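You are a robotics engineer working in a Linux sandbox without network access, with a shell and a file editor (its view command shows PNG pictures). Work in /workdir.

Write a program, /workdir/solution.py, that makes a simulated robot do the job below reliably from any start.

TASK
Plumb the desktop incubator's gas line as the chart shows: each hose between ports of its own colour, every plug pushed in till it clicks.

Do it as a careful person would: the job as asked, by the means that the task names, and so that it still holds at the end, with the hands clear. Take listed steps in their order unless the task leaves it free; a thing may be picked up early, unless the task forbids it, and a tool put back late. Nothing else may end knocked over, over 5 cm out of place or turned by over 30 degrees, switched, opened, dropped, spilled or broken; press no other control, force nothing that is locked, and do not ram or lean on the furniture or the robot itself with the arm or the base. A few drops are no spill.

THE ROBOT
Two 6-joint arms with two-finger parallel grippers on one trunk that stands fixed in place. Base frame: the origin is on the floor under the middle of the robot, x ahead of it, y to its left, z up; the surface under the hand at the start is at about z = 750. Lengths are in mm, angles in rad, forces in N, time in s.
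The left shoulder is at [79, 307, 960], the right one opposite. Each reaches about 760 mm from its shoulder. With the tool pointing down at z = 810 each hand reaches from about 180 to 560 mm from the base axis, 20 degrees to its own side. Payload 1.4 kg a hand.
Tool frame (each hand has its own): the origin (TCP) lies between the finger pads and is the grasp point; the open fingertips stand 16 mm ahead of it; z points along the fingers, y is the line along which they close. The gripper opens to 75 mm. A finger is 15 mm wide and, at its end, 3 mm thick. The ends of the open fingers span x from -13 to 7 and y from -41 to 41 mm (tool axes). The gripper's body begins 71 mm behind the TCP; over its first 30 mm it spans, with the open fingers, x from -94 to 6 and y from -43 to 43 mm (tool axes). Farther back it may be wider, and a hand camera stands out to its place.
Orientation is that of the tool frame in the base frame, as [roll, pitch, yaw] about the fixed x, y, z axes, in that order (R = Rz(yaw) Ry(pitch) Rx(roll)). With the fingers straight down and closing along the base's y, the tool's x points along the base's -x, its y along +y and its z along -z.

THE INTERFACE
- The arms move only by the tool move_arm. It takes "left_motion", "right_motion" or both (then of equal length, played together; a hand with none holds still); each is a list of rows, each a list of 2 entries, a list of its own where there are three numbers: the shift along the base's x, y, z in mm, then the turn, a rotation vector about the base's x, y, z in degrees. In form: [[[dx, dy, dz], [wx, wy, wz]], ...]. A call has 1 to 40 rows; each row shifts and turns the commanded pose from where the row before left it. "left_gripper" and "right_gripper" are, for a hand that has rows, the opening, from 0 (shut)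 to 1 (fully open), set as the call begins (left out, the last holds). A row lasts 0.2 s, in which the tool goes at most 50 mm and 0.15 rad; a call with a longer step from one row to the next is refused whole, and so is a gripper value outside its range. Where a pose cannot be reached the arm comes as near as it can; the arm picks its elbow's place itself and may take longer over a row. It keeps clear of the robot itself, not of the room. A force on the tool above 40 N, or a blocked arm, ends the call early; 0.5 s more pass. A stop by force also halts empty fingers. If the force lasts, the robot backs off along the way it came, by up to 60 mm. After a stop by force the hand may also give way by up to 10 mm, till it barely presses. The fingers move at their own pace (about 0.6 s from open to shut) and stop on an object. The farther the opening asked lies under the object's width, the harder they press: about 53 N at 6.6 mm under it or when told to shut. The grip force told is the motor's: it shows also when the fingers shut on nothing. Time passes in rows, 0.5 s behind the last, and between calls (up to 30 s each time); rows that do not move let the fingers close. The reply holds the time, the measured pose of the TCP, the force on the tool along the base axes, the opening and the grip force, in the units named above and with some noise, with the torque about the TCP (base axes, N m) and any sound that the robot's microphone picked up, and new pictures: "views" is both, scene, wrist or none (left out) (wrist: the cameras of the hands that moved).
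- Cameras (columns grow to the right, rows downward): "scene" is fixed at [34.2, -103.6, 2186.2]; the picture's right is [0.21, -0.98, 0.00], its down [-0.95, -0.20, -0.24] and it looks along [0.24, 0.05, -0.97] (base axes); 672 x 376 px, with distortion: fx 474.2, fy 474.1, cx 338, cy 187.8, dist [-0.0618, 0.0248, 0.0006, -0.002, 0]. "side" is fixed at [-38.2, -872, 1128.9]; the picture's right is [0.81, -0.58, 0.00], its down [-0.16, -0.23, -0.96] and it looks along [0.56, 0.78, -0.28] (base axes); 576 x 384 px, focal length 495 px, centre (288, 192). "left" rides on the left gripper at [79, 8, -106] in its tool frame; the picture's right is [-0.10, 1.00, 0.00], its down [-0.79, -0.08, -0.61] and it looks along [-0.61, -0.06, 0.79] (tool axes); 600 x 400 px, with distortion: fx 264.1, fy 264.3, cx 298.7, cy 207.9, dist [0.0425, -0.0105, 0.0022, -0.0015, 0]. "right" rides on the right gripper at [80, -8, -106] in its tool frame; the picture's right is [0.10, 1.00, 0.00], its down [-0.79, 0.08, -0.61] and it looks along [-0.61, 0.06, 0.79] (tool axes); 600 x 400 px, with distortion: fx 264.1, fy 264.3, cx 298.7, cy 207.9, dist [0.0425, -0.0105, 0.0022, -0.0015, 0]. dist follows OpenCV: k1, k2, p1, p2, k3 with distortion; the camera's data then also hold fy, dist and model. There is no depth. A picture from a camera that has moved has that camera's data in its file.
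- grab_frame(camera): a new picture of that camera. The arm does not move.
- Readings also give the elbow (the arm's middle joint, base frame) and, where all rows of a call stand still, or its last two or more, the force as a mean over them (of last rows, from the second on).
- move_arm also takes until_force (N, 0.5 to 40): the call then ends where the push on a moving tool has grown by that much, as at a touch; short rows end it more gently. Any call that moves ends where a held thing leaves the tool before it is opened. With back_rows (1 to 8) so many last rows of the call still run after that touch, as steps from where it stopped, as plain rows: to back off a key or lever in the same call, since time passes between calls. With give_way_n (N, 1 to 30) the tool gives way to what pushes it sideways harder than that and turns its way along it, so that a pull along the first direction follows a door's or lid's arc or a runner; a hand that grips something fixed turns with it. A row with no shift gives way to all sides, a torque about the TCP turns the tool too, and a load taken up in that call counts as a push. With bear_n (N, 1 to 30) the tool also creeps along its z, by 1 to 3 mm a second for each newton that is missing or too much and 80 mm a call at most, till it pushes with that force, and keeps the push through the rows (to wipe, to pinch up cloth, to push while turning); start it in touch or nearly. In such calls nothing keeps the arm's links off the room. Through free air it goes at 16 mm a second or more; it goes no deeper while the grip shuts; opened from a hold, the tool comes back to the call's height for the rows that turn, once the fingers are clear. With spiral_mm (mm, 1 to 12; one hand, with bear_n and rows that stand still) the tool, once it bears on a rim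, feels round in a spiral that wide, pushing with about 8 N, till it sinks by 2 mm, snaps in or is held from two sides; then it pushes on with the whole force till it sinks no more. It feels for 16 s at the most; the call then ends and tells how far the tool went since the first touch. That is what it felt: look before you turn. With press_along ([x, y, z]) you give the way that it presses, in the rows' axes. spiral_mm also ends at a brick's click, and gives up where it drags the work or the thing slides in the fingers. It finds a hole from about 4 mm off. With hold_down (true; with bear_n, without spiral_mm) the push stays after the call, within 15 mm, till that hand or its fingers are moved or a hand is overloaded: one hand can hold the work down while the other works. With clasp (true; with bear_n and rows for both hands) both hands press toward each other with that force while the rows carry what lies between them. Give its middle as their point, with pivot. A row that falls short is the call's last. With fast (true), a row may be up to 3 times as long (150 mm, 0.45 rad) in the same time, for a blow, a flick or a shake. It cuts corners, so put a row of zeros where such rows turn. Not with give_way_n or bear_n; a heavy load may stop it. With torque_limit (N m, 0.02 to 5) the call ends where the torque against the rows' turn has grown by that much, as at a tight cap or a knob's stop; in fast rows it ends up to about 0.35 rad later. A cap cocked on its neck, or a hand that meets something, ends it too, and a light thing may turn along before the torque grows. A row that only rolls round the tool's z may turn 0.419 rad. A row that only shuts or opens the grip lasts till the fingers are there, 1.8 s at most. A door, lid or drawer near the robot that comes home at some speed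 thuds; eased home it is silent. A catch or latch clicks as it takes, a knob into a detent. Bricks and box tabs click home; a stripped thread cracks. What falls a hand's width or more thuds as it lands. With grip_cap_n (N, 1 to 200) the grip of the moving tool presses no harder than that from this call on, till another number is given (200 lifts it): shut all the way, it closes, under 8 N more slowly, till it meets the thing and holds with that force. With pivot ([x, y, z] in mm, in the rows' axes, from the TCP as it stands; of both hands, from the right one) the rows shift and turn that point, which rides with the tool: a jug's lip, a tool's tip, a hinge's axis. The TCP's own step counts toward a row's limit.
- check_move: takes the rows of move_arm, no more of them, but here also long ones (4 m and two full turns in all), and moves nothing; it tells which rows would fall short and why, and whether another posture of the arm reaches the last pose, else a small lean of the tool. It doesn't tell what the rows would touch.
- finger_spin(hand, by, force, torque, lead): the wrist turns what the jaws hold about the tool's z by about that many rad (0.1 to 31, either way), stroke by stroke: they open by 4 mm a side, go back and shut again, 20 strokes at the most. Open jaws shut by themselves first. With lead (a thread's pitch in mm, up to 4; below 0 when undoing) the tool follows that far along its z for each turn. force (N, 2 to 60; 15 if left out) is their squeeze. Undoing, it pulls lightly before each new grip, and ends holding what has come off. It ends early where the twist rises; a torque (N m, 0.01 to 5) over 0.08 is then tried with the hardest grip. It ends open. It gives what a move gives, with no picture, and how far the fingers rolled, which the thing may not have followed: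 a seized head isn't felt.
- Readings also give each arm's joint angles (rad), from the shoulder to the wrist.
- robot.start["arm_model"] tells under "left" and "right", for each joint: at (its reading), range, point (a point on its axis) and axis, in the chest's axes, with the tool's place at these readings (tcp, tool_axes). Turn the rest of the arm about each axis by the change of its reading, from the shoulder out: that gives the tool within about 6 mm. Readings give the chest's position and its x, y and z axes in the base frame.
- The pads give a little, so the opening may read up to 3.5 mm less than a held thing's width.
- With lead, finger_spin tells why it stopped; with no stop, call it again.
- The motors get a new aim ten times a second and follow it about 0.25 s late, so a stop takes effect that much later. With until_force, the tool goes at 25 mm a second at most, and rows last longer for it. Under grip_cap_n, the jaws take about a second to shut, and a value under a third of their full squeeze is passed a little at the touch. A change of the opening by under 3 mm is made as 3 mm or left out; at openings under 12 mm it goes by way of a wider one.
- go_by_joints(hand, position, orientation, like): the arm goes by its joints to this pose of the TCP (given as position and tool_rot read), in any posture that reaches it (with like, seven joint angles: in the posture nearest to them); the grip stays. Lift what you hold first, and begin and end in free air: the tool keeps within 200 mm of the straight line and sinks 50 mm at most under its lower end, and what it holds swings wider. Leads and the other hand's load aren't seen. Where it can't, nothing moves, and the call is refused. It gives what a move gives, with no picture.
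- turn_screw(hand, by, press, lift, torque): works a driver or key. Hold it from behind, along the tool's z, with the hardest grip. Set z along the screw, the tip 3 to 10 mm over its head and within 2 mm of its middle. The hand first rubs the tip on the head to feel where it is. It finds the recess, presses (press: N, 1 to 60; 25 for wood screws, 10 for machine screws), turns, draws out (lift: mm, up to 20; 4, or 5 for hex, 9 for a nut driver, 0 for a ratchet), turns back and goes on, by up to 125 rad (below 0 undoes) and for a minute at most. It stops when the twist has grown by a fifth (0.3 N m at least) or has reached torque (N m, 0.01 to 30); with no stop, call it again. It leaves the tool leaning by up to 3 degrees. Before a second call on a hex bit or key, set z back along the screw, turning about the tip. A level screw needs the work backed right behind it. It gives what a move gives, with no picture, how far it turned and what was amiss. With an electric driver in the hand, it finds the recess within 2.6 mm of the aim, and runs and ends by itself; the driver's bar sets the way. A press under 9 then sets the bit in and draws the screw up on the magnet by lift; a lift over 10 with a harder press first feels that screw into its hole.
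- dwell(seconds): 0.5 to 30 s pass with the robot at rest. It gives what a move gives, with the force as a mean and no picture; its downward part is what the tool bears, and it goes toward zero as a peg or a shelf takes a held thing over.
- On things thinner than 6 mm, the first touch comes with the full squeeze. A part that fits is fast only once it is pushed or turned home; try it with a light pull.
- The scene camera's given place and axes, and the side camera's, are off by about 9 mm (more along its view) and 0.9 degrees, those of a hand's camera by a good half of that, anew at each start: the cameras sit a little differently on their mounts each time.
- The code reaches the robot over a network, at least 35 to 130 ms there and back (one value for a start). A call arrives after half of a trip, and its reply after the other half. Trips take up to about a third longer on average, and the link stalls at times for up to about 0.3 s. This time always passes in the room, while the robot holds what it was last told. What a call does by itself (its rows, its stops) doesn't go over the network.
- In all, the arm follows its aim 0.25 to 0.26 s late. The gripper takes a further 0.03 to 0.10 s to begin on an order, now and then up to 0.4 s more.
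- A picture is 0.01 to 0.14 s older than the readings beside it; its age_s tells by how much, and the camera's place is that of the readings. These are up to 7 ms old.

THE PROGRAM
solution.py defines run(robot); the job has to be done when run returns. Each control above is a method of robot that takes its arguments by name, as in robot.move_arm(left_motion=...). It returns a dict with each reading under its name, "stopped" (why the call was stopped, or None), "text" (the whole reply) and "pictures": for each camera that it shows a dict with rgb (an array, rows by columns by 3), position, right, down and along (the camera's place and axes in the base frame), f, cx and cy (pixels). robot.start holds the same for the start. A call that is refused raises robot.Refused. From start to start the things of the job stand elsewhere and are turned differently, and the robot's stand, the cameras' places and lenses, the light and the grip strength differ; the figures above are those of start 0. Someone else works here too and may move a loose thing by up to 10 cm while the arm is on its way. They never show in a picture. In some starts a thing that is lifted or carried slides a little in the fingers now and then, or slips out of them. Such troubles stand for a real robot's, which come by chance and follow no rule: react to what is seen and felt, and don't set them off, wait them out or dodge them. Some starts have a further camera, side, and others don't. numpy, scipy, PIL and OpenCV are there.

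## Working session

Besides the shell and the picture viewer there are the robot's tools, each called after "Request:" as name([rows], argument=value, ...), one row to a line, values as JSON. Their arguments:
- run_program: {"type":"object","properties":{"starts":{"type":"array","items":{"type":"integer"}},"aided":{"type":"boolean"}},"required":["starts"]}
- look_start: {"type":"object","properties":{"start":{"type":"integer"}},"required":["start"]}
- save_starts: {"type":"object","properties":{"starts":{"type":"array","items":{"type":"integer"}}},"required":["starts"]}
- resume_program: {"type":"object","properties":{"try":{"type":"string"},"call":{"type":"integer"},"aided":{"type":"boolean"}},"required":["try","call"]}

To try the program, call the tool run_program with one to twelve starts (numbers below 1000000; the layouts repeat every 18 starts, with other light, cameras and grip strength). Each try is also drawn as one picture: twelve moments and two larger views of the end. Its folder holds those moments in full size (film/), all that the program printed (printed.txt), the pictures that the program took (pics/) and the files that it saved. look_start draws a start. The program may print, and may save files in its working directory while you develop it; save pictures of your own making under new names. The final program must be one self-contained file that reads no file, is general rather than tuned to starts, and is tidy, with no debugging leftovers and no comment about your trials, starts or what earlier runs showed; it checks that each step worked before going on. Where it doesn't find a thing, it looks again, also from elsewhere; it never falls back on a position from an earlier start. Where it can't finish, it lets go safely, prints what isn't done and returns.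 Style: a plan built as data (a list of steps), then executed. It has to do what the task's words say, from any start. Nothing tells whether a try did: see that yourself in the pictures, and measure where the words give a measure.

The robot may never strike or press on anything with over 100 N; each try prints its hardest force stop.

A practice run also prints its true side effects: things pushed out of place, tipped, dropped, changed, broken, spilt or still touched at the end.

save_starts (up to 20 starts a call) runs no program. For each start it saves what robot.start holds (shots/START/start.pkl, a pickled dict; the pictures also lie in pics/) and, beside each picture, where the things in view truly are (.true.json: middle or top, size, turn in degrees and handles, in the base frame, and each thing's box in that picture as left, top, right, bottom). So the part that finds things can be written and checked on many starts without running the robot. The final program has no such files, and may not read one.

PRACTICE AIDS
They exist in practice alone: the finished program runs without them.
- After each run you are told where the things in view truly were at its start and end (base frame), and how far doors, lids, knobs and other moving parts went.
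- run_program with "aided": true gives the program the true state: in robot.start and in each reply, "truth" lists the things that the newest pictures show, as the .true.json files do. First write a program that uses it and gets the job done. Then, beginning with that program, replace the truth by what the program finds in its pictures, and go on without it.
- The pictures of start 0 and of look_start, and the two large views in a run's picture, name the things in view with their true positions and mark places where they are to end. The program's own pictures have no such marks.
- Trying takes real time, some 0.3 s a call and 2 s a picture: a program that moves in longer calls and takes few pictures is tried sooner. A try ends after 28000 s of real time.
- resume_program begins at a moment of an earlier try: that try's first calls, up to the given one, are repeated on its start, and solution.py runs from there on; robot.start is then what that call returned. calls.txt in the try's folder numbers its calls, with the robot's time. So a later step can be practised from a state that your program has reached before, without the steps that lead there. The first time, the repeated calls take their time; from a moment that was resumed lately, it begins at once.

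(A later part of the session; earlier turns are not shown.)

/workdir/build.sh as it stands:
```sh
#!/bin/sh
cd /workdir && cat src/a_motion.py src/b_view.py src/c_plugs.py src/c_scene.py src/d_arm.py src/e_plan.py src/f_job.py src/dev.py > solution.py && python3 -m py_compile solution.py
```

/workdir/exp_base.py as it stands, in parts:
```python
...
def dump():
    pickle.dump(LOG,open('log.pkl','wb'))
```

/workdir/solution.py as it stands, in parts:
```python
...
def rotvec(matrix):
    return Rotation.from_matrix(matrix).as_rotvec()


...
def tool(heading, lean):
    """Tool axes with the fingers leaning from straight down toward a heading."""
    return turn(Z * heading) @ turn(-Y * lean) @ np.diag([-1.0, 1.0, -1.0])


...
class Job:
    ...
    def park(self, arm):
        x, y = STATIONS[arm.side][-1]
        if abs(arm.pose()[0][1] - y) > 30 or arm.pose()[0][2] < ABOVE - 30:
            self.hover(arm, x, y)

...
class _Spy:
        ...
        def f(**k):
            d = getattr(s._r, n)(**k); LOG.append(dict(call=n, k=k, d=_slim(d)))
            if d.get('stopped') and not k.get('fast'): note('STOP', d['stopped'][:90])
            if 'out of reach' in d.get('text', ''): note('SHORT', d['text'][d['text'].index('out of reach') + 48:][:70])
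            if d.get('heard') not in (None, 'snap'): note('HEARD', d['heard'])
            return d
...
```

View /workdir/tmp/a.png

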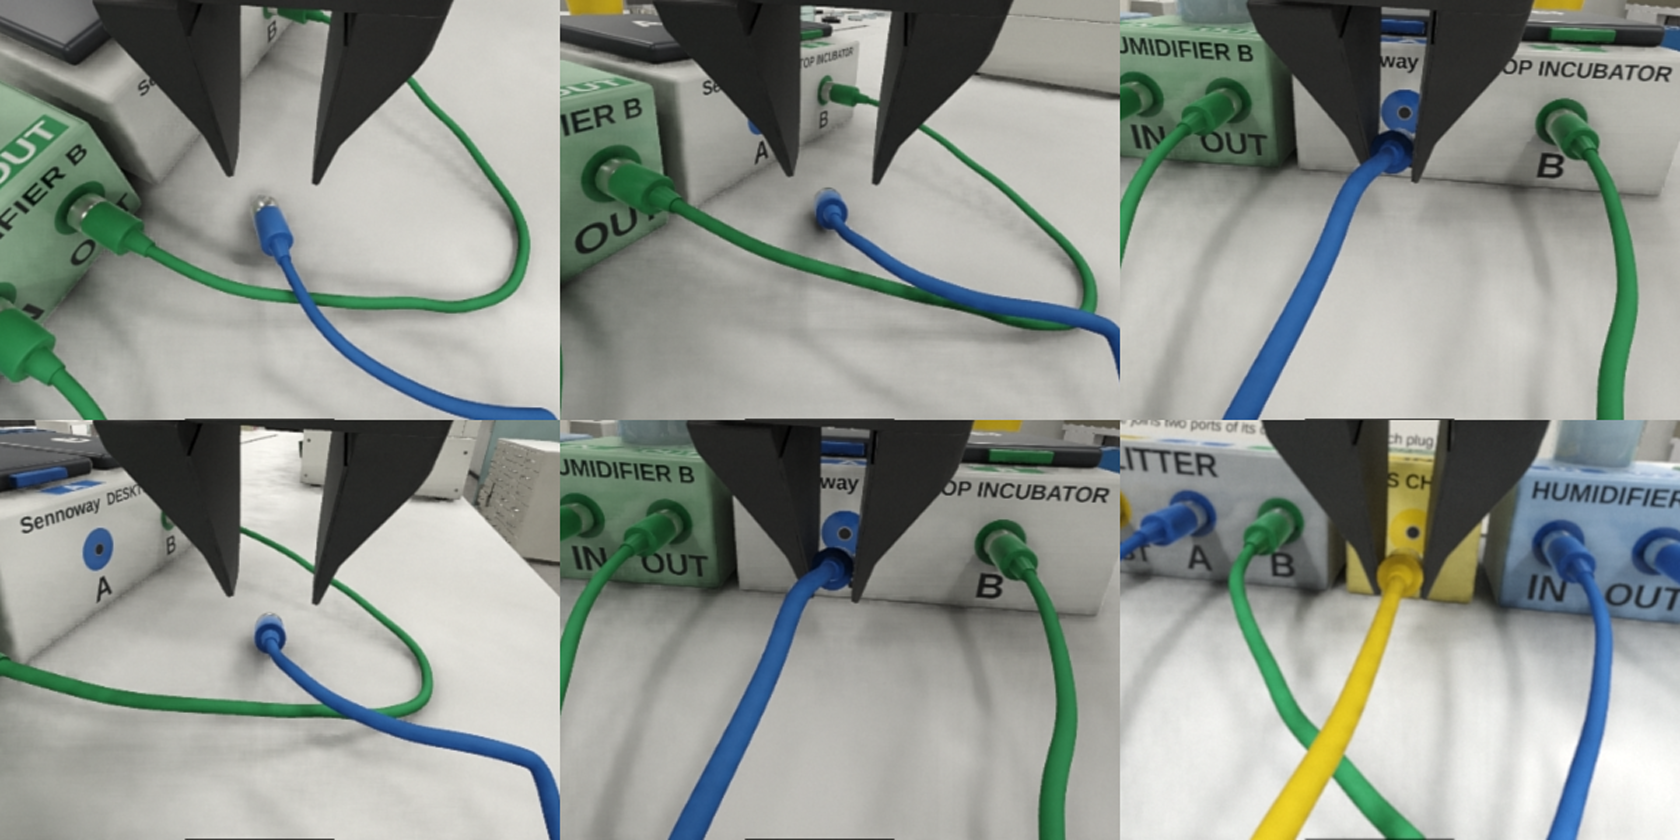

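```bash
cd /workdir && cat > e15.py <<'E'

def _run(robot):
    job = Job(robot); rng = np.random.default_rng(0); out = []
    for arm in job.arms.values(): job.park(arm)
    for n in range(420):
        arm = job.arms['left' if n % 3 else 'right']
        y, z, heading, lean = arm.sign * rng.uniform(-90, 560), rng.choice([765, 800, 838, 900, 965]), rng.uniform(-1.7, 1.7), rng.choice([0, .28, .56, .56, .8])
        frame = tool(heading, lean); p, f = arm.command; rows = []; poses = []
        for x in np.r_[np.arange(480, 110, -10)]:
            goal = np.array([x, y, z], float)
            rows.append([(goal - p).round(1).tolist(), np.degrees(rotvec(frame @ f.T)).round(2).tolist()]); p, f = goal, frame
        try: d = robot._r.check_move(**{arm.side + '_motion': rows}); t = d['text']
        except robot.Refused as e: t = 'REFUSED ' + str(e)
        out.append((arm.side, y, z, heading, lean, t))
    _pickle.dump(out, open('body.pkl', 'wb'))
E
./build.sh; cat e15.py >> solution.py
```

```text
(no output)
```

Request:
run_program(starts=[0], aided=true)

```text
start 0: the program ran to its end; ended at 60 s after 422 calls; force stops 0; side effects: none; picture: runs/021_start0/film.png
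truly, at the start (base frame, mm): black gas hose middle [296.0, 367.0, 753.0]; black hose plug middle [410.0, 384.0, 758.0], turned -97.0 degrees; black hose plug middle [404.0, 325.0, 758.0], turned -97.0 degrees; black gas hose middle [252.0, 131.0, 753.0]; black hose plug middle [361.0, 94.0, 758.0], turned -124.0 degrees; black hose plug middle [328.0, 44.0, 758.0], turned -124.0 degrees; yellow gas hose middle [349.0, 232.0, 753.0]; yellow hose plug middle [465.0, 207.0, 758.0], turned -117.0 degrees; yellow hose plug middle [438.0, 153.0, 758.0], turned -117.0 degrees; blue gas hose middle [349.0, -29.0, 753.0]; blue hose plug middle [467.0, -14.0, 758.0], turned -97.0 degrees; blue hose plug middle [460.0, -74.0, 758.0], turned -97.0 degrees; green gas hose middle [255.0, -294.0, 753.0]; green hose plug middle [360.0, -246.0, 758.0], turned -80.0 degrees; green hose plug middle [370.0, -305.0, 758.0], turned -80.0 degrees; blue gas hose middle [330.0, -429.0, 753.0]
truly, at the end (base frame, mm): black gas hose middle [296.0, 367.0, 753.0]; black hose plug middle [410.0, 384.0, 758.0], turned -97.0 degrees; black hose plug middle [404.0, 325.0, 758.0], turned -97.0 degrees; black gas hose middle [252.0, 131.0, 753.0]; black hose plug middle [361.0, 94.0, 758.0], turned -124.0 degrees; black hose plug middle [328.0, 44.0, 758.0], turned -124.0 degrees; yellow gas hose middle [349.0, 232.0, 753.0]; yellow hose plug middle [465.0, 207.0, 758.0], turned -117.0 degrees; yellow hose plug middle [438.0, 153.0, 758.0], turned -117.0 degrees; blue gas hose middle [349.0, -29.0, 753.0]; blue hose plug middle [467.0, -14.0, 758.0], turned -97.0 degrees; blue hose plug middle [460.0, -74.0, 758.0], turned -97.0 degrees; green gas hose middle [255.0, -294.0, 753.0]; green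 hose plug middle [360.0, -246.0, 758.0], turned -80.0 degrees; green hose plug middle [370.0, -305.0, 758.0], turned -80.0 degrees; blue gas hose middle [330.0, -429.0, 753.0]
real 94 cpu 2 MB 90
```

```bash
cd /workdir && ls && wc -l src/* && cat build.sh && cat src/a_motion.py src/b_view.py
```

```text
__pycache__
align.py
ba.py
build.sh
drift.py
dry.py
e1.py
e10.py
e11.py
e12.py
e13.py
e14.py
e15.py
e2.py
e3.py
e3base.py
e4.py
e5.py
e6.py
e7.py
e8.py
e9.py
exp_base.py
fake.py
fitk.py
fitk2.py
geo.py
hp.py
hp2.py
hp3.py
hv.py
kin.py
lag.py
nn.py
ov.py
pics
r2.py
reach.py
rect.py
replay.py
rod.py
runs
sc.py
sfm.py
shots
solution.py
src
st8.py
st9.py
start0
t1.py
t2.py
t3.py
t4.py
t5.py
t6.py
t7.py
t8.py
tips.py
tmp
tools_view.py
tr1.py
   82 src/a_motion.py
  364 src/b_view.py
  126 src/c_plugs.py
  197 src/c_scene.py
  135 src/d_arm.py
   35 src/dev.py
  268 src/e_plan.py
  271 src/f_job.py
 1478 total
#!/bin/sh
cd /workdir && cat src/a_motion.py src/b_view.py src/c_plugs.py src/c_scene.py src/d_arm.py src/e_plan.py src/f_job.py src/dev.py > solution.py && python3 -m py_compile solution.py
from dataclasses import dataclass, replace
from functools import cache, cached_property, reduce
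from itertools import combinations

import cv2
import numpy as np
from scipy import linalg, ndimage, spatial
from scipy.spatial.transform import Rotation

# ---------------------------------------------------------------- arms
# Lengths in mm, angles in rad, base frame unless said otherwise.

JOINTS = [0, 1, 3, 4, 5, 6]                            # the six that move
STIFFNESS = np.array([80, 80, 80, 10, 10, 10.0])       # N m / rad of the joint servos
FRICTION = np.array([6, 20, 16, 14, 14, 12]) * 1e-3    # lag at which a joint slides
X, Y, Z = np.eye(3)


def turn(rotvec):
    return cv2.Rodrigues(np.asarray(rotvec, float))[0]


def rotvec(matrix):
    return Rotation.from_matrix(matrix).as_rotvec()


def along(heading):
    return np.array([np.cos(heading), np.sin(heading), 0.0])


def flat(point):
    """A point seen from above, as a complex number."""
    return point[..., 0] + 1j * point[..., 1]


def raised(place, height):
    return np.stack([place.real, place.imag, height + 0 * place.real], -1)


def wrap(angle):
    return (angle + np.pi) % (2 * np.pi) - np.pi


def tool(heading, lean):
    """Tool axes with the fingers leaning from straight down toward a heading."""
    return turn(Z * heading) @ turn(-Y * lean) @ np.diag([-1.0, 1.0, -1.0])


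class Chain:
    """Kinematics of one arm."""

    def __init__(self, start, side):
        model, chest = start["arm_model"][side], np.array(start["chest position"])
        self.rest = np.array(model["at"])[JOINTS]
        self.limits = np.array(model["range"])[JOINTS]
        self.points = np.array(model["point"])[JOINTS] + chest
        axes = np.array(model["axis"])[JOINTS]
        self.axes = axes / np.linalg.norm(axes, axis=1, keepdims=True)
        self.tcp = np.array(model["tcp"]) + chest
        self.frame = Rotation.from_matrix(np.array(model["tool_axes"]).T).as_matrix()

    def forward(self, q):
        """Position, axes and Jacobian of the tool."""
        rot, shift, axes, points = np.eye(3), np.zeros(3), [], []
        for axis, point, angle in zip(self.axes, self.points, q - self.rest):
            axes.append(rot @ axis)
            points.append(rot @ point + shift)
            step = turn(axis * angle)
            shift, rot = shift + rot @ (point - step @ point), rot @ step
        position, axes = rot @ self.tcp + shift, np.array(axes)
        return position, rot @ self.frame, np.vstack([np.cross(axes, position - points).T, axes.T])

    def inverse(self, position, frame, q):
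        """Joint angles near q for a pose, or None if it is out of reach."""
        for _ in range(40):
            p, rot, jacobian = self.forward(q)
            step = np.linalg.lstsq(jacobian, np.r_[position - p, rotvec(frame @ rot.T)], rcond=None)[0]
            size = np.abs(step).max()
            q = q + step * min(1.0, 0.3 / max(size, 1e-9))
            if size < 1e-5:
                return q
        return None


# ---------------------------------------------------------------- the equipment

TABLE, PORT_HEIGHT, PLUG_HEIGHT, DISC_RADIUS = 750.0, 790.0, 758.0, 12.5
DEVICES = [  # left to right: name, width, port pitch, ports
    ("gas", 70, 0, {"OUT": "black"}),
    ("filter", 110, 56, {"IN": "black", "OUT": "black"}),
    ("splitter", 190, 47, {"IN": "black", "TEST": "yellow", "A": "blue", "B": "green"}),
    ("gas check", 70, 0, {"IN": "yellow"}),
    ("humidifier A", 96, 48, {"IN": "blue", "OUT": "blue"}),
    ("humidifier B", 96, 48, {"IN": "green", "OUT": "green"}),
    ("incubator", 200, 80, {"A": "blue", "B": "green"}),
]
PORTS = [f"{name} {label}" for name, _, _, ports in DEVICES for label in ports]
PORT_COLOURS = [colour for *_, ports in DEVICES for colour in ports.values()]
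CHART = [("gas OUT", "filter IN"), ("filter OUT", "splitter IN"), ("splitter TEST", "gas check IN"),
         ("splitter A", "humidifier A IN"), ("splitter B", "humidifier B IN"),
         ("humidifier A OUT", "incubator A"), ("humidifier B OUT", "incubator B")]
LINES = [(PORTS.index(left), PORTS.index(right)) for left, right in CHART]
MATE = {a: b for line in LINES for a, b in (line, line[::-1])}
FINGER = np.array([[8, 0, 17], [8, 4, 17], [-4, 0, 15], [8, 25, -55], [8, 25, -71], [-65, 0, -71.0]])


# ---------------------------------------------------------------- pictures

class View:
    """A hand camera's picture, with the camera's place and axes."""

    def __init__(self, reply, side, q):
        picture = reply["pictures"][side]
        self.side, self.q, self.gap = side, q, reply[f"{side}_finger_gap"]
        self.rgb = picture["rgb"].astype(np.float32)
        self.focal = np.array([picture["f"], picture.get("fy", picture["f"])])
        self.centre = np.array([picture["cx"], picture["cy"]])
        self.distortion = picture.get("dist", np.zeros(5))
        hand = Rotation.from_euler("xyz", reply[f"{side}_tool_rot"]).as_matrix()
        axes = np.array([picture["right"], picture["down"], picture["along"]]).T
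        self.mount = (hand.T @ (picture["position"] - np.array(reply[f"{side}_position"])),
                      Rotation.from_matrix(hand.T @ axes).as_matrix())
        self.seen, self.pixels = [], np.zeros((0, 2))   # ports found, and where
        self.place = self.axes = self.free = None

    def project(self, points, place=None, axes=None):
        place, axes = (self.place, self.axes) if place is None else (place, axes)
        local = (points - place) @ axes
        flat = np.clip(local[..., :2] / np.maximum(local[..., 2:], 1.0), -1.5, 1.5)
        x, y = flat[..., 0], flat[..., 1]
        k1, k2, p1, p2, k3 = self.distortion
        r = x * x + y * y
        gain = 1 + r * (k1 + r * (k2 + r * k3))
        bent = np.stack([x * gain + 2 * p1 * x * y + p2 * (r + 2 * x * x),
                         y * gain + 2 * p2 * x * y + p1 * (r + 2 * y * y)], -1)
        return bent * self.focal + self.centre

    def sample(self, image, points):
        """An image's values where a 2-d array of points shows; 0 outside."""
        return cv2.remap(image, self.project(points).astype(np.float32), None, cv2.INTER_LINEAR)

    def mask_fingers(self, mount):
        """Sets free: 1 where the gripper does not hide the scene."""
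        free = np.ones(self.rgb.shape[:2], np.uint8)
        for sign in (1, -1):
            outline = self.project((FINGER + Y * self.gap / 2) * [1, sign, 1], *mount)
            cv2.fillConvexPoly(free, cv2.convexHull(outline.round().astype(np.int32)), 0)
        free[int(self.project(np.array([8, 0, -55.0]), *mount)[1]):] = 0
        self.free = cv2.erode(free, np.ones((7, 7)), borderValue=0).astype(np.float32)

    def balance(self):
        """Scales the colours so that the bare table is white at level 1."""
        x, y = np.mgrid[260:490:6, -480:400:6]
        points = np.stack([x, y, np.full(x.shape, TABLE)], -1).astype(float)
        table = self.sample(self.rgb, points)[self.sample(self.free, points) > 0.99]
        if len(table) < 50:
            table = self.rgb[self.free > 0]
        level = table.min(1)
        low, high = np.percentile(level, [50, 90])
        self.rgb = self.rgb / np.maximum(table[(level >= low) & (level <= high)].mean(0), 1e-3)


def fingertips(views, mount):
    """Pixels of the two fingertips; in the brightest of several pictures only they stay dark."""
    grey = np.max([view.rgb.max(2) / np.percentile(view.rgb, 80) for view in views], 0)
    found = {}
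    for sign in (1, -1):
        tip = np.array([7, sign * (views[0].gap / 2 + 2), 16])
        left, top = views[0].project(tip, *mount).astype(int) - 30
        patch = cv2.resize(grey[top:top + 75, left:left + 61], None, fx=4, fy=4, interpolation=cv2.INTER_CUBIC)
        level = (np.percentile(patch[-40:], 20) + np.median(patch[:100])) / 2
        labels, count = ndimage.label(ndimage.binary_opening(patch < level, np.ones((7, 7))))
        if count and labels[-1].any():
            rows, columns = np.nonzero(labels == np.bincount(labels[-1][labels[-1] > 0]).argmax())
            end = rows < rows.min() + 12
            if rows.min() > 0 and 40 < end.sum() < 400:
                found[tuple(tip)] = (np.array([columns[end].mean() + 0.5, rows.min()]) / 4 - 0.5) + [left, top]
    return found


def colour_scores(rgb):
    """How far balanced colours lean toward each hose's; about 1 on a hose, 0 on the table."""
    r, g, b = np.moveaxis(rgb, -1, 0)
    top = rgb.max(-1) + 0.08
    return {"yellow": (np.minimum(r, 1.2 * g) - b) / top / 0.6,
            "blue": np.minimum(b - r, 2.5 * (b - g)) / top / 0.5,
            "green": np.minimum(g - r, 2.0 * (g - b)) / top / 0.45,
            "black": (0.62 - rgb.max(-1)) / 0.35}


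def disc_candidates(view, face):
    """Pixels and colours of what looks like a port's disc on the devices' fronts."""
    z, y = np.mgrid[PORT_HEIGHT - 90:PORT_HEIGHT + 90, -750:750]
    points = face(y, z)
    image, free = view.sample(view.rgb, points), view.sample(view.free, points)
    radius = np.hypot(*np.mgrid[-19:20, -19:20])

    def ring(values, inner, outer):
        kernel = ((radius >= inner) & (radius <= outer)).astype(np.float32)
        return cv2.filter2D(values, -1, kernel / kernel.sum())

    disc, rim = ring(image, 5.5, 9.5), ring(image, 15, 17.5)
    spread = (ring(image ** 2, 5.5, 9.5) - disc ** 2 + ring(image ** 2, 15, 17.5) - rim ** 2).sum(2)
    score = np.linalg.norm(disc - rim, axis=2) / np.sqrt(np.maximum(spread, 0) + 0.003)
    score[(ring(free, 0, 16) < 0.97) | (disc.sum(2) > rim.sum(2))] = 0
    peaks = np.argwhere((score == ndimage.maximum_filter(score, 25)) & (score > 1.2))
    found = []
    for row, column in sorted(peaks, key=lambda peak: -score[tuple(peak)])[:25]:
        scores = colour_scores(disc[row, column])
        colour = max(("yellow", "blue", "green"), key=scores.get)
        found.append((view.project(points[row, column]), colour if scores[colour] > 0.4 else "black"))
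    return found


def fit_disc(view, centre, across, plugged):
    """Pixel of the middle of a port's disc, from its outline near where it is expected."""
    angles = np.linspace(0, 2 * np.pi, 48, endpoint=False)
    spokes = np.outer(np.cos(angles), across) + np.outer(np.sin(angles), Z)
    radii = np.arange(6.0, 19.1, 0.25)
    sight = (view.place - centre) / np.linalg.norm(view.place - centre)
    facing = abs(sight @ np.cross(across, Z))
    if np.linalg.norm(view.place - centre) > 750 * facing:
        return None
    clear = np.ones(len(angles), bool)
    if plugged:
        away = np.array([sight @ across, sight @ Z])
        clear = np.c_[np.cos(angles), np.sin(angles)] @ away > -0.15 * np.linalg.norm(away)
    for reach in (4.0, 2.0, 1.5):
        points = centre + spokes[:, None] * radii[:, None]
        usable = clear & (view.sample(view.free, points)[:, 16:38].min(1) > 0.99)
        if usable.sum() < 20:
            return None
        lines = view.sample(view.rgb, points)[usable]
        contrast = np.median(lines[:, 36:44].mean(1) - lines[:, 10:18].mean(1), 0)
        if np.linalg.norm(contrast) < 0.08:
            return None
        slope = ndimage.gaussian_filter1d(lines @ contrast / (contrast @ contrast), 3, axis=1, order=1)
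        index = np.where(np.abs(radii - DISC_RADIUS) <= reach, slope, -1).argmax(1)
        before, peak, after = (slope[np.arange(len(index)), index + k] for k in (-1, 0, 1))
        edge = radii[index] + 0.125 * np.clip((after - before) / np.maximum(2 * peak - before - after, 1e-6), -2, 2)
        design = np.c_[np.cos(angles), np.sin(angles), np.ones(len(angles))][usable]
        weight = strong = (peak > 0.03) * 1.0
        for _ in range(5):
            fit = np.linalg.solve((design.T * weight) @ design + np.diag([0.01, 0.01, 4]),
                                  (design.T * weight) @ (edge - DISC_RADIUS))
            miss = edge - DISC_RADIUS - design @ fit
            weight = strong / (1 + (miss / 0.5) ** 2)
        centre = centre + fit[0] * across + fit[1] * Z
    good = (strong * (np.abs(miss) < 0.7)).sum()
    return view.project(centre) if good >= max(18, 0.7 * usable.sum()) and abs(fit[2]) < 1.2 else None


# ---------------------------------------------------------------- calibration

class Calibration:
    """Least-squares estimate of the ports' places together with each arm's reading errors.

    Unknowns: the fronts' x and slant and the ports' y; then for each arm six joint
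    offsets, three joint sags, and the shift and turn of its camera's mount; then
    x and y of each mark. Marks are plugs that several pictures of the survey show.
    """

    ROW, ARM = 2 + len(PORTS), 15
    PLAY = np.array([1.5, 2, 2, 3, 3, 3]) * 1e-3    # the joints' scatter from picture to picture

    def __init__(self, chains):
        self.chains, self.views, self.tips, self.plugged = chains, [], [], set()
        places, device, edge = [], [], 430.0
        for index, (_, width, pitch, ports) in enumerate(DEVICES):
            places += [edge - width / 2 + pitch * ((len(ports) - 1) / 2 - k) for k in range(len(ports))]
            device += [index] * len(ports)
            edge -= width + 13
        self.prior = np.r_[525, 0, places, ([0] * 6 + [0, -0.003, -0.017] + [0] * 6) * 2]
        arm = [0.015] * 3 + [0.045] * 3 + [0.008] * 3 + [4] * 3 + [0.01] * 3
        self.spread = np.diag(np.r_[35, 0.05, [0.4] * len(PORTS), arm, arm] ** 2)
        self.spread[2:self.ROW, 2:self.ROW] += 70 ** 2 + 6 ** 2 * np.minimum.outer(device, device)
        self.state, self.weight = self.prior.copy(), np.linalg.inv(self.spread)

    def block(self, side):
        return self.ROW + self.ARM * (side == "right")

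    def face(self, y, z):
        return np.stack([self.state[0] - self.state[1] * y, y, z + 0 * y], -1)

    def port(self, index):
        return self.face(self.state[2 + np.asarray(index)], PORT_HEIGHT)

    def room(self, points):
        """How far points lie before the devices' fronts."""
        return self.state[0] - self.state[1] * points[..., 1] - points[..., 0]

    def point(self, index):
        """Place of a port or, counting on from the ports, of a mark; and its slope to the unknowns."""
        slope = np.zeros((3, len(self.state)))
        if index < len(PORTS):
            slope[0, :2], slope[:2, 2 + index] = (1, -self.state[2 + index]), (-self.heading, 1)
            return self.port(index), slope
        at = self.ROW + 2 * self.ARM + 2 * (index - len(PORTS))
        slope[:2, at:at + 2] = np.eye(2)
        return np.r_[self.state[at:at + 2], PLUG_HEIGHT], slope

    def add_mark(self, sightings):
        """Adds a plug that was seen in several pictures: [(view, place)]."""
        index = len(PORTS) + (len(self.state) - self.ROW - 2 * self.ARM) // 2
        place = np.mean([place[:2] for _, place in sightings], 0)
        self.state, self.prior = np.r_[self.state, place], np.r_[self.prior, place]
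        self.weight = linalg.block_diag(self.weight, np.eye(2) / 50 ** 2)
        for view, place in sightings:
            view.seen, view.pixels = view.seen + [index], np.vstack([view.pixels.reshape(-1, 2), view.project(place)])

    @property
    def heading(self):
        return self.state[1]

    def sag(self, side, q):
        return np.eye(6)[:, 1:4] * (self.chains[side].forward(q)[2][2, 1:4] / 1000)

    def offsets(self, side, q):
        """True joint angles less their readings."""
        at = self.block(side)
        return self.state[at:at + 6] + self.sag(side, q) @ self.state[at + 6:at + 9]

    def mount(self, view):
        at = self.block(view.side) + 9
        return view.mount[0] + self.state[at:at + 3], turn(self.state[at + 3:at + 6]) @ view.mount[1]

    def camera(self, view, play=0):
        """The camera's place and axes, and their slope to the arm's unknowns."""
        position, frame, jacobian = self.chains[view.side].forward(view.q + self.offsets(view.side, view.q) + play)
        place, axes = self.mount(view)
        jacobian[:3] += np.cross(jacobian[3:].T, frame @ place).T
        slope = np.c_[jacobian, jacobian @ self.sag(view.side, view.q), np.kron(np.eye(2), frame)]
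        return position + frame @ place, frame @ axes, slope

    @staticmethod
    def image_slope(view, points, place, axes):
        """Pixels of points, and their slope to a shift and a turn of the camera."""
        pixels = view.project(points, place, axes).ravel()
        moved = [view.project(points, place + 1e-3 * unit, axes).ravel() for unit in (X, Y, Z)]
        moved += [view.project(points, place, turn(1e-5 * unit) @ axes).ravel() for unit in (X, Y, Z)]
        return pixels, (np.array(moved) - pixels).T / np.repeat([1e-3, 1e-5], 3)

    def predict(self, view, ports):
        """Pixels of ports, their slope to the unknowns and to the play, and their own scatter."""
        place, axes, arm = self.camera(view)
        points, motion = (np.array(part) for part in zip(*map(self.point, ports)))
        pixels, slope = self.image_slope(view, points, place, axes)
        design, at = -(slope[:, :3].reshape(-1, 2, 3) @ motion).reshape(len(pixels), -1), self.block(view.side)
        design[:, at:at + self.ARM] = slope @ arm
        play = design[:, at:at + 6] * self.PLAY
        noise = np.where(np.repeat(ports, 2) < len(PORTS), 0.4, 1.0)
        return pixels, design, play, play @ play.T + np.diag(noise ** 2)

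    def solve(self, rounds=2):
        for _ in range(rounds):
            normal, pull = self.weight.copy(), self.weight @ (self.prior - self.state)
            for view in self.views:
                if view.seen:
                    pixels, design, _, scatter = self.predict(view, view.seen)
                    gain, miss = np.linalg.solve(scatter, design).T, view.pixels.ravel() - pixels
                    gain /= max(1.0, miss @ np.linalg.solve(scatter, miss) / len(miss) / 4) ** 0.5
                    normal, pull = normal + gain @ design, pull + gain @ miss
            for view, tip, pixel in self.tips:
                pixels, slope = self.image_slope(view, tip, *self.mount(view))
                at = slice(self.block(view.side) + 9, self.block(view.side) + 15)
                gain = slope.T / np.array([0.5, 1.0]) ** 2
                normal[at, at] += gain @ slope
                pull[at] += gain @ (pixel - pixels)
            self.spread = np.linalg.inv(normal)
            self.state = self.state + self.spread @ pull

    def add_fingertips(self, views):
        found = fingertips(views, self.mount(views[0]))
        self.tips += [(views[0], np.array(tip), pixel) for tip, pixel in found.items()]
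        self.solve()
        return len(found) == 2

    def pose(self, view):
        """Sets the view's place, with the joints' play in that picture, and returns the play."""
        play = np.zeros(6)
        if view.seen:
            pixels, _, slope, scatter = self.predict(view, view.seen)
            play = self.PLAY * (slope.T @ np.linalg.solve(scatter, view.pixels.ravel() - pixels))
        view.place, view.axes, _ = self.camera(view, play)
        return play

    def expect(self, view):
        pixels, design, _, scatter = self.predict(view, np.arange(len(PORTS)))
        return pixels, design @ self.spread @ design.T + scatter

    def recognise(self, view):
        """The largest set of discs in the picture that agrees with the row: {port: pixel}."""
        candidates = disc_candidates(view, self.face)
        pairs = [(port, k) for port in range(len(PORTS)) for k, (_, colour) in enumerate(candidates)
                 if colour == PORT_COLOURS[port]]
        start, best = self.expect(view), (0, {})
        for first in pairs:
            (mean, spread), chosen, merit, options = start, {}, 0, [first]
            while options:
                rated = []
                for port, k in options:
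                    at = slice(2 * port, 2 * port + 2)
                    miss, scatter = candidates[k][0] - mean[at], spread[at, at] + 2.0 ** 2 * np.eye(2)
                    distance = miss @ np.linalg.solve(scatter, miss)
                    if distance < 14:
                        rated.append((distance + np.log(np.linalg.det(scatter)), port, k, at, miss, scatter))
                if not rated:
                    break
                cost, port, k, at, miss, scatter = min(rated, key=lambda entry: entry[0])
                gain = spread[:, at] @ np.linalg.inv(scatter)
                mean, spread = mean + gain @ miss, spread - gain @ spread[at]
                chosen[port], merit = k, merit + 25 - cost
                options = [(p, j) for p, j in pairs if p not in chosen and j not in chosen.values()]
            best = max(best, (merit, chosen), key=lambda entry: entry[0])
        return {port: candidates[k][0] for port, k in best[1].items()}

    def register(self, view, learn=True):
        """Places a picture by the ports that it shows, and learns from it; returns the joints' play."""
        self.pose(view)
        view.mask_fingers(self.mount(view))
        view.balance()
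        self.views += [view] * learn
        pixels, spread = self.expect(view)
        inside = np.all((pixels.reshape(-1, 2) > 0) & (pixels.reshape(-1, 2) < view.free.shape[::-1]), 1)
        if learn and inside.any() and np.median(np.diag(spread).reshape(-1, 2).sum(1)[inside]) > 4.0 ** 2:
            found = self.recognise(view)
            if len(found) < 4:
                return self.pose(view)
            view.seen, view.pixels = list(found), np.array(list(found.values()))
            self.solve(5)
        for _ in range(2):
            self.pose(view)
            found = {port: fit_disc(view, self.port(port), along(self.heading + np.pi / 2), port in self.plugged)
                     for port in range(len(PORTS))}
            view.seen, view.pixels = [port for port in found if found[port] is not None], np.zeros((0, 2))
            while view.seen:
                view.pixels = np.array([found[port] for port in view.seen])
                pixels, design, _, scatter = self.predict(view, view.seen)
                weight = np.linalg.inv(scatter + design @ self.spread @ design.T)
                odd = np.abs(weight @ (view.pixels.ravel() - pixels)) / np.sqrt(np.diag(weight))
                if odd.max() < 4.5:
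                    break
                del view.seen[odd.argmax() // 2]
                view.pixels = np.delete(view.pixels, odd.argmax() // 2, 0)
        self.solve(2 * learn)
        return self.pose(view)
```

```bash
cd /workdir && cat src/c_plugs.py
```

```text
# ---------------------------------------------------------------- plugs

COLOURS = ["black", "yellow", "blue", "green"]
PLUG_RADIUS, PLUG_TIP, PLUG_TAIL = 8.0, 27.0, 20.0     # tip and tail: from the middle of its body
SURE = 0.77                                            # least score of a plug


@dataclass(eq=False)
class Plug:
    colour: str
    place: np.ndarray
    heading: float
    score: float = 1.0
    port: int | None = None         # the port that it sits in

    @property
    def tail(self):
        return self.place - PLUG_TAIL * along(self.heading)


def hose_images(view):
    """How much each pixel looks like hose (0 to 1), with a channel for each colour."""
    light = cv2.blur(cv2.dilate(view.rgb.min(2), np.ones((61, 61))), (41, 41))
    scores = colour_scores(view.rgb / np.maximum(light, 0.3)[..., None])
    scores["black"] -= 1.5 * np.maximum(0, np.max([scores[c] for c in ("yellow", "blue", "green")], 0) - 0.25)
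    return cv2.merge([np.clip(1.6 * scores[colour] - 0.3, 0, 1) * view.free for colour in COLOURS])


def outline_scores(view, image, poses, margin):
    """How well a plug's outline at each pose (x, y, heading) parts its colour from the rest."""
    middle = np.c_[poses[:, :2], np.full(len(poses), PLUG_HEIGHT)]
    axis = np.c_[np.cos(poses[:, 2]), np.sin(poses[:, 2]), np.zeros(len(poses))]
    sight = view.place - middle
    sight /= np.linalg.norm(sight, axis=1, keepdims=True)
    side = np.cross(axis, sight)
    slant = np.linalg.norm(side, axis=1, keepdims=True)
    side /= slant
    facing = np.cross(side, axis)
    rear = facing * np.sign((sight * axis).sum(1, keepdims=True))
    edges = [(s * axis + k * r * side, k * side) for k in (1, -1)
             for s, r in ((-8, 8), (-4, 8), (0, 8), (4, 8), (8, 8))]
    edges += [(10 * axis + 8 * (np.sin(a) * side + np.cos(a) * facing), axis / slant) for a in np.linspace(-0.8, 0.8, 6)]
    edges += [(-10 * axis + 8 * (np.sin(a) * side + np.cos(a) * rear), 0.7 * (np.sign(a) * side - axis / slant))
              for a in (-1.0, -0.8, 0.8, 1.0)]
    edges += [(s * axis + k * r * side, k * side) for k in (1, -1) for s, r in ((-20, 3.3), (-25, 2.5), (-30, 2.5))]
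    points, normals = (np.stack(part, 1) for part in zip(*edges))
    points = points + middle[:, None]
    inside, outside = (view.sample(image, points + k * margin * normals) for k in (-1, 1))
    return (inside - outside * (1 + 0.5 * (inside < outside))).mean(1)


def fit_plug(view, image, colour, guess):
    """The plug whose outline fits best near a guess (x, y, heading)."""
    pose, steps = np.array(guess, float), np.mgrid[-2:3, -2:3, -2:3].reshape(3, -1).T
    for size, margin in ((1.6, 2.5), (0.8, 2.0), (0.35, 1.6)):
        poses = pose + steps * size * [1, 1, 0.06]
        pose = poses[outline_scores(view, image, poses, margin).argmax()]
    return Plug(colour, np.r_[pose[:2], PLUG_HEIGHT], wrap(pose[2]), outline_scores(view, image, pose[None], 2.2)[0])


def table_grid(step):
    x, y = np.mgrid[120:620:step, -700:700:step]
    return np.stack([x, y, np.full(x.shape, PLUG_HEIGHT)], -1).astype(float)


def find_plugs(view, images, calibration):
    """What looks like a plug lying on the table in a picture."""
    grid, found = table_grid(2), []
    reach = np.linalg.norm(grid - view.place, axis=2)
    usable = (calibration.room(grid) > 6) & (reach < 520) & (reach < 3.2 * (view.place[2] - PLUG_HEIGHT))
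    seated = [view.project(calibration.port(port) - 19 * along(calibration.heading)) for port in calibration.plugged]
    turns = np.mgrid[-1:2, -1:2, 0:24].reshape(3, -1).T * [3, 3, np.pi / 12]
    for colour, image, above in zip(COLOURS, cv2.split(images), cv2.split(view.sample(images, grid))):
        thick = cv2.GaussianBlur(above, None, 2.5) * usable
        for peak in np.argwhere((thick == ndimage.maximum_filter(thick, 5)) & (thick > 0.55)):
            poses = turns + np.r_[grid[tuple(peak)][:2], 0]
            scores = outline_scores(view, image, poses, 3.0)
            if scores.max() > 0.25:
                plug = fit_plug(view, image, colour, poses[scores.argmax()])
                pixel, size = view.project(plug.place), view.focal[0] / np.linalg.norm(plug.place - view.place)
                if plug.score > 0.3 and all(np.linalg.norm(pixel - other) > 9 * size for other in seated):
                    found.append(plug)
    return distinct(found)


def distinct(plugs):
    kept = []
    for plug in sorted(plugs, key=lambda plug: -plug.score):
        if all(np.linalg.norm(plug.place - other.place) > 13 for other in kept):
            kept.append(plug)
    return kept


def seated_plug(calibration, port):
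    return Plug(PORT_COLOURS[port], calibration.port(port) - 20 * along(calibration.heading), calibration.heading, port=port)


def held_plug(view, mount, middle, axis):
    """Where the plug between the fingers is seen to be, near a guess: its tip, its axis and how well it shows.

    Found from the outlines of its rear face and of its bright collar; all in the tool frame.
    """
    image, up = np.sqrt(np.maximum(view.rgb, 0)), np.cross(axis, Y)
    shift, aside, rise = np.meshgrid(np.arange(-12, 13, 2.0), np.arange(-1.5, 1.6, 0.5), np.arange(-9, 9.1, 0.4), indexing="ij")
    centres = middle + np.stack([shift, aside, rise], -1).reshape(-1, 1, 3) @ np.array([axis, Y, up])

    def rim(at, radius, angles):
        points = centres + at * axis + radius * (np.outer(np.cos(angles), up) + np.outer(np.sin(angles), Y))
        pixels = view.project(points, *mount).astype(np.float32)
        return cv2.remap(image, pixels, None, cv2.INTER_LINEAR).reshape(*shift.shape, -1, 3) + 1e-3

    own = np.median(rim(-10, 2.5, np.arange(6.0))[(abs(shift) < 1) & (abs(rise) < 2)].reshape(-1, 3), 0)
    low = np.linspace(1.9, 2.7, 7)
    inside, outside = (rim(-10, radius, np.r_[np.linspace(-1, 1, 9), low, -low]) for radius in (7, 8.4))
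    level = inside.sum(-1, keepdims=True)
    odd = (((inside / level - own / own.sum()) / 0.07) ** 2).sum(-1) + (np.log(level[..., 0] / own.sum()) / 0.45) ** 2
    rear = (np.tanh(np.linalg.norm(inside - outside, axis=-1) / 0.2) * np.exp(-odd / 2)).mean(-1)
    inside, outside = (rim(18, radius, np.linspace(-0.8, 0.8, 11)).min(-1) for radius in (6.2, 7.8))
    front = np.tanh((inside - outside) / 0.2).mean(-1) - (shift / 20) ** 2 - (aside / 5) ** 2 - (rise / 8) ** 2
    total = 2 * rear[..., None] + front[..., None, :] - ((rise[0, 0, :, None] - rise[0, 0]) / 12) ** 2
    *cell, at_rear, at_front = np.unravel_index(total.argmax(), total.shape)
    axis = turn(Y * np.arctan2(rise[0, 0, at_rear] - rise[0, 0, at_front], 28)) @ axis
    collar = centres.reshape(*shift.shape, 3)[(*cell, at_front)] + 18 * np.cross(Y, up)
    return collar + (PLUG_TIP - 18) * axis, axis, total.max()
```

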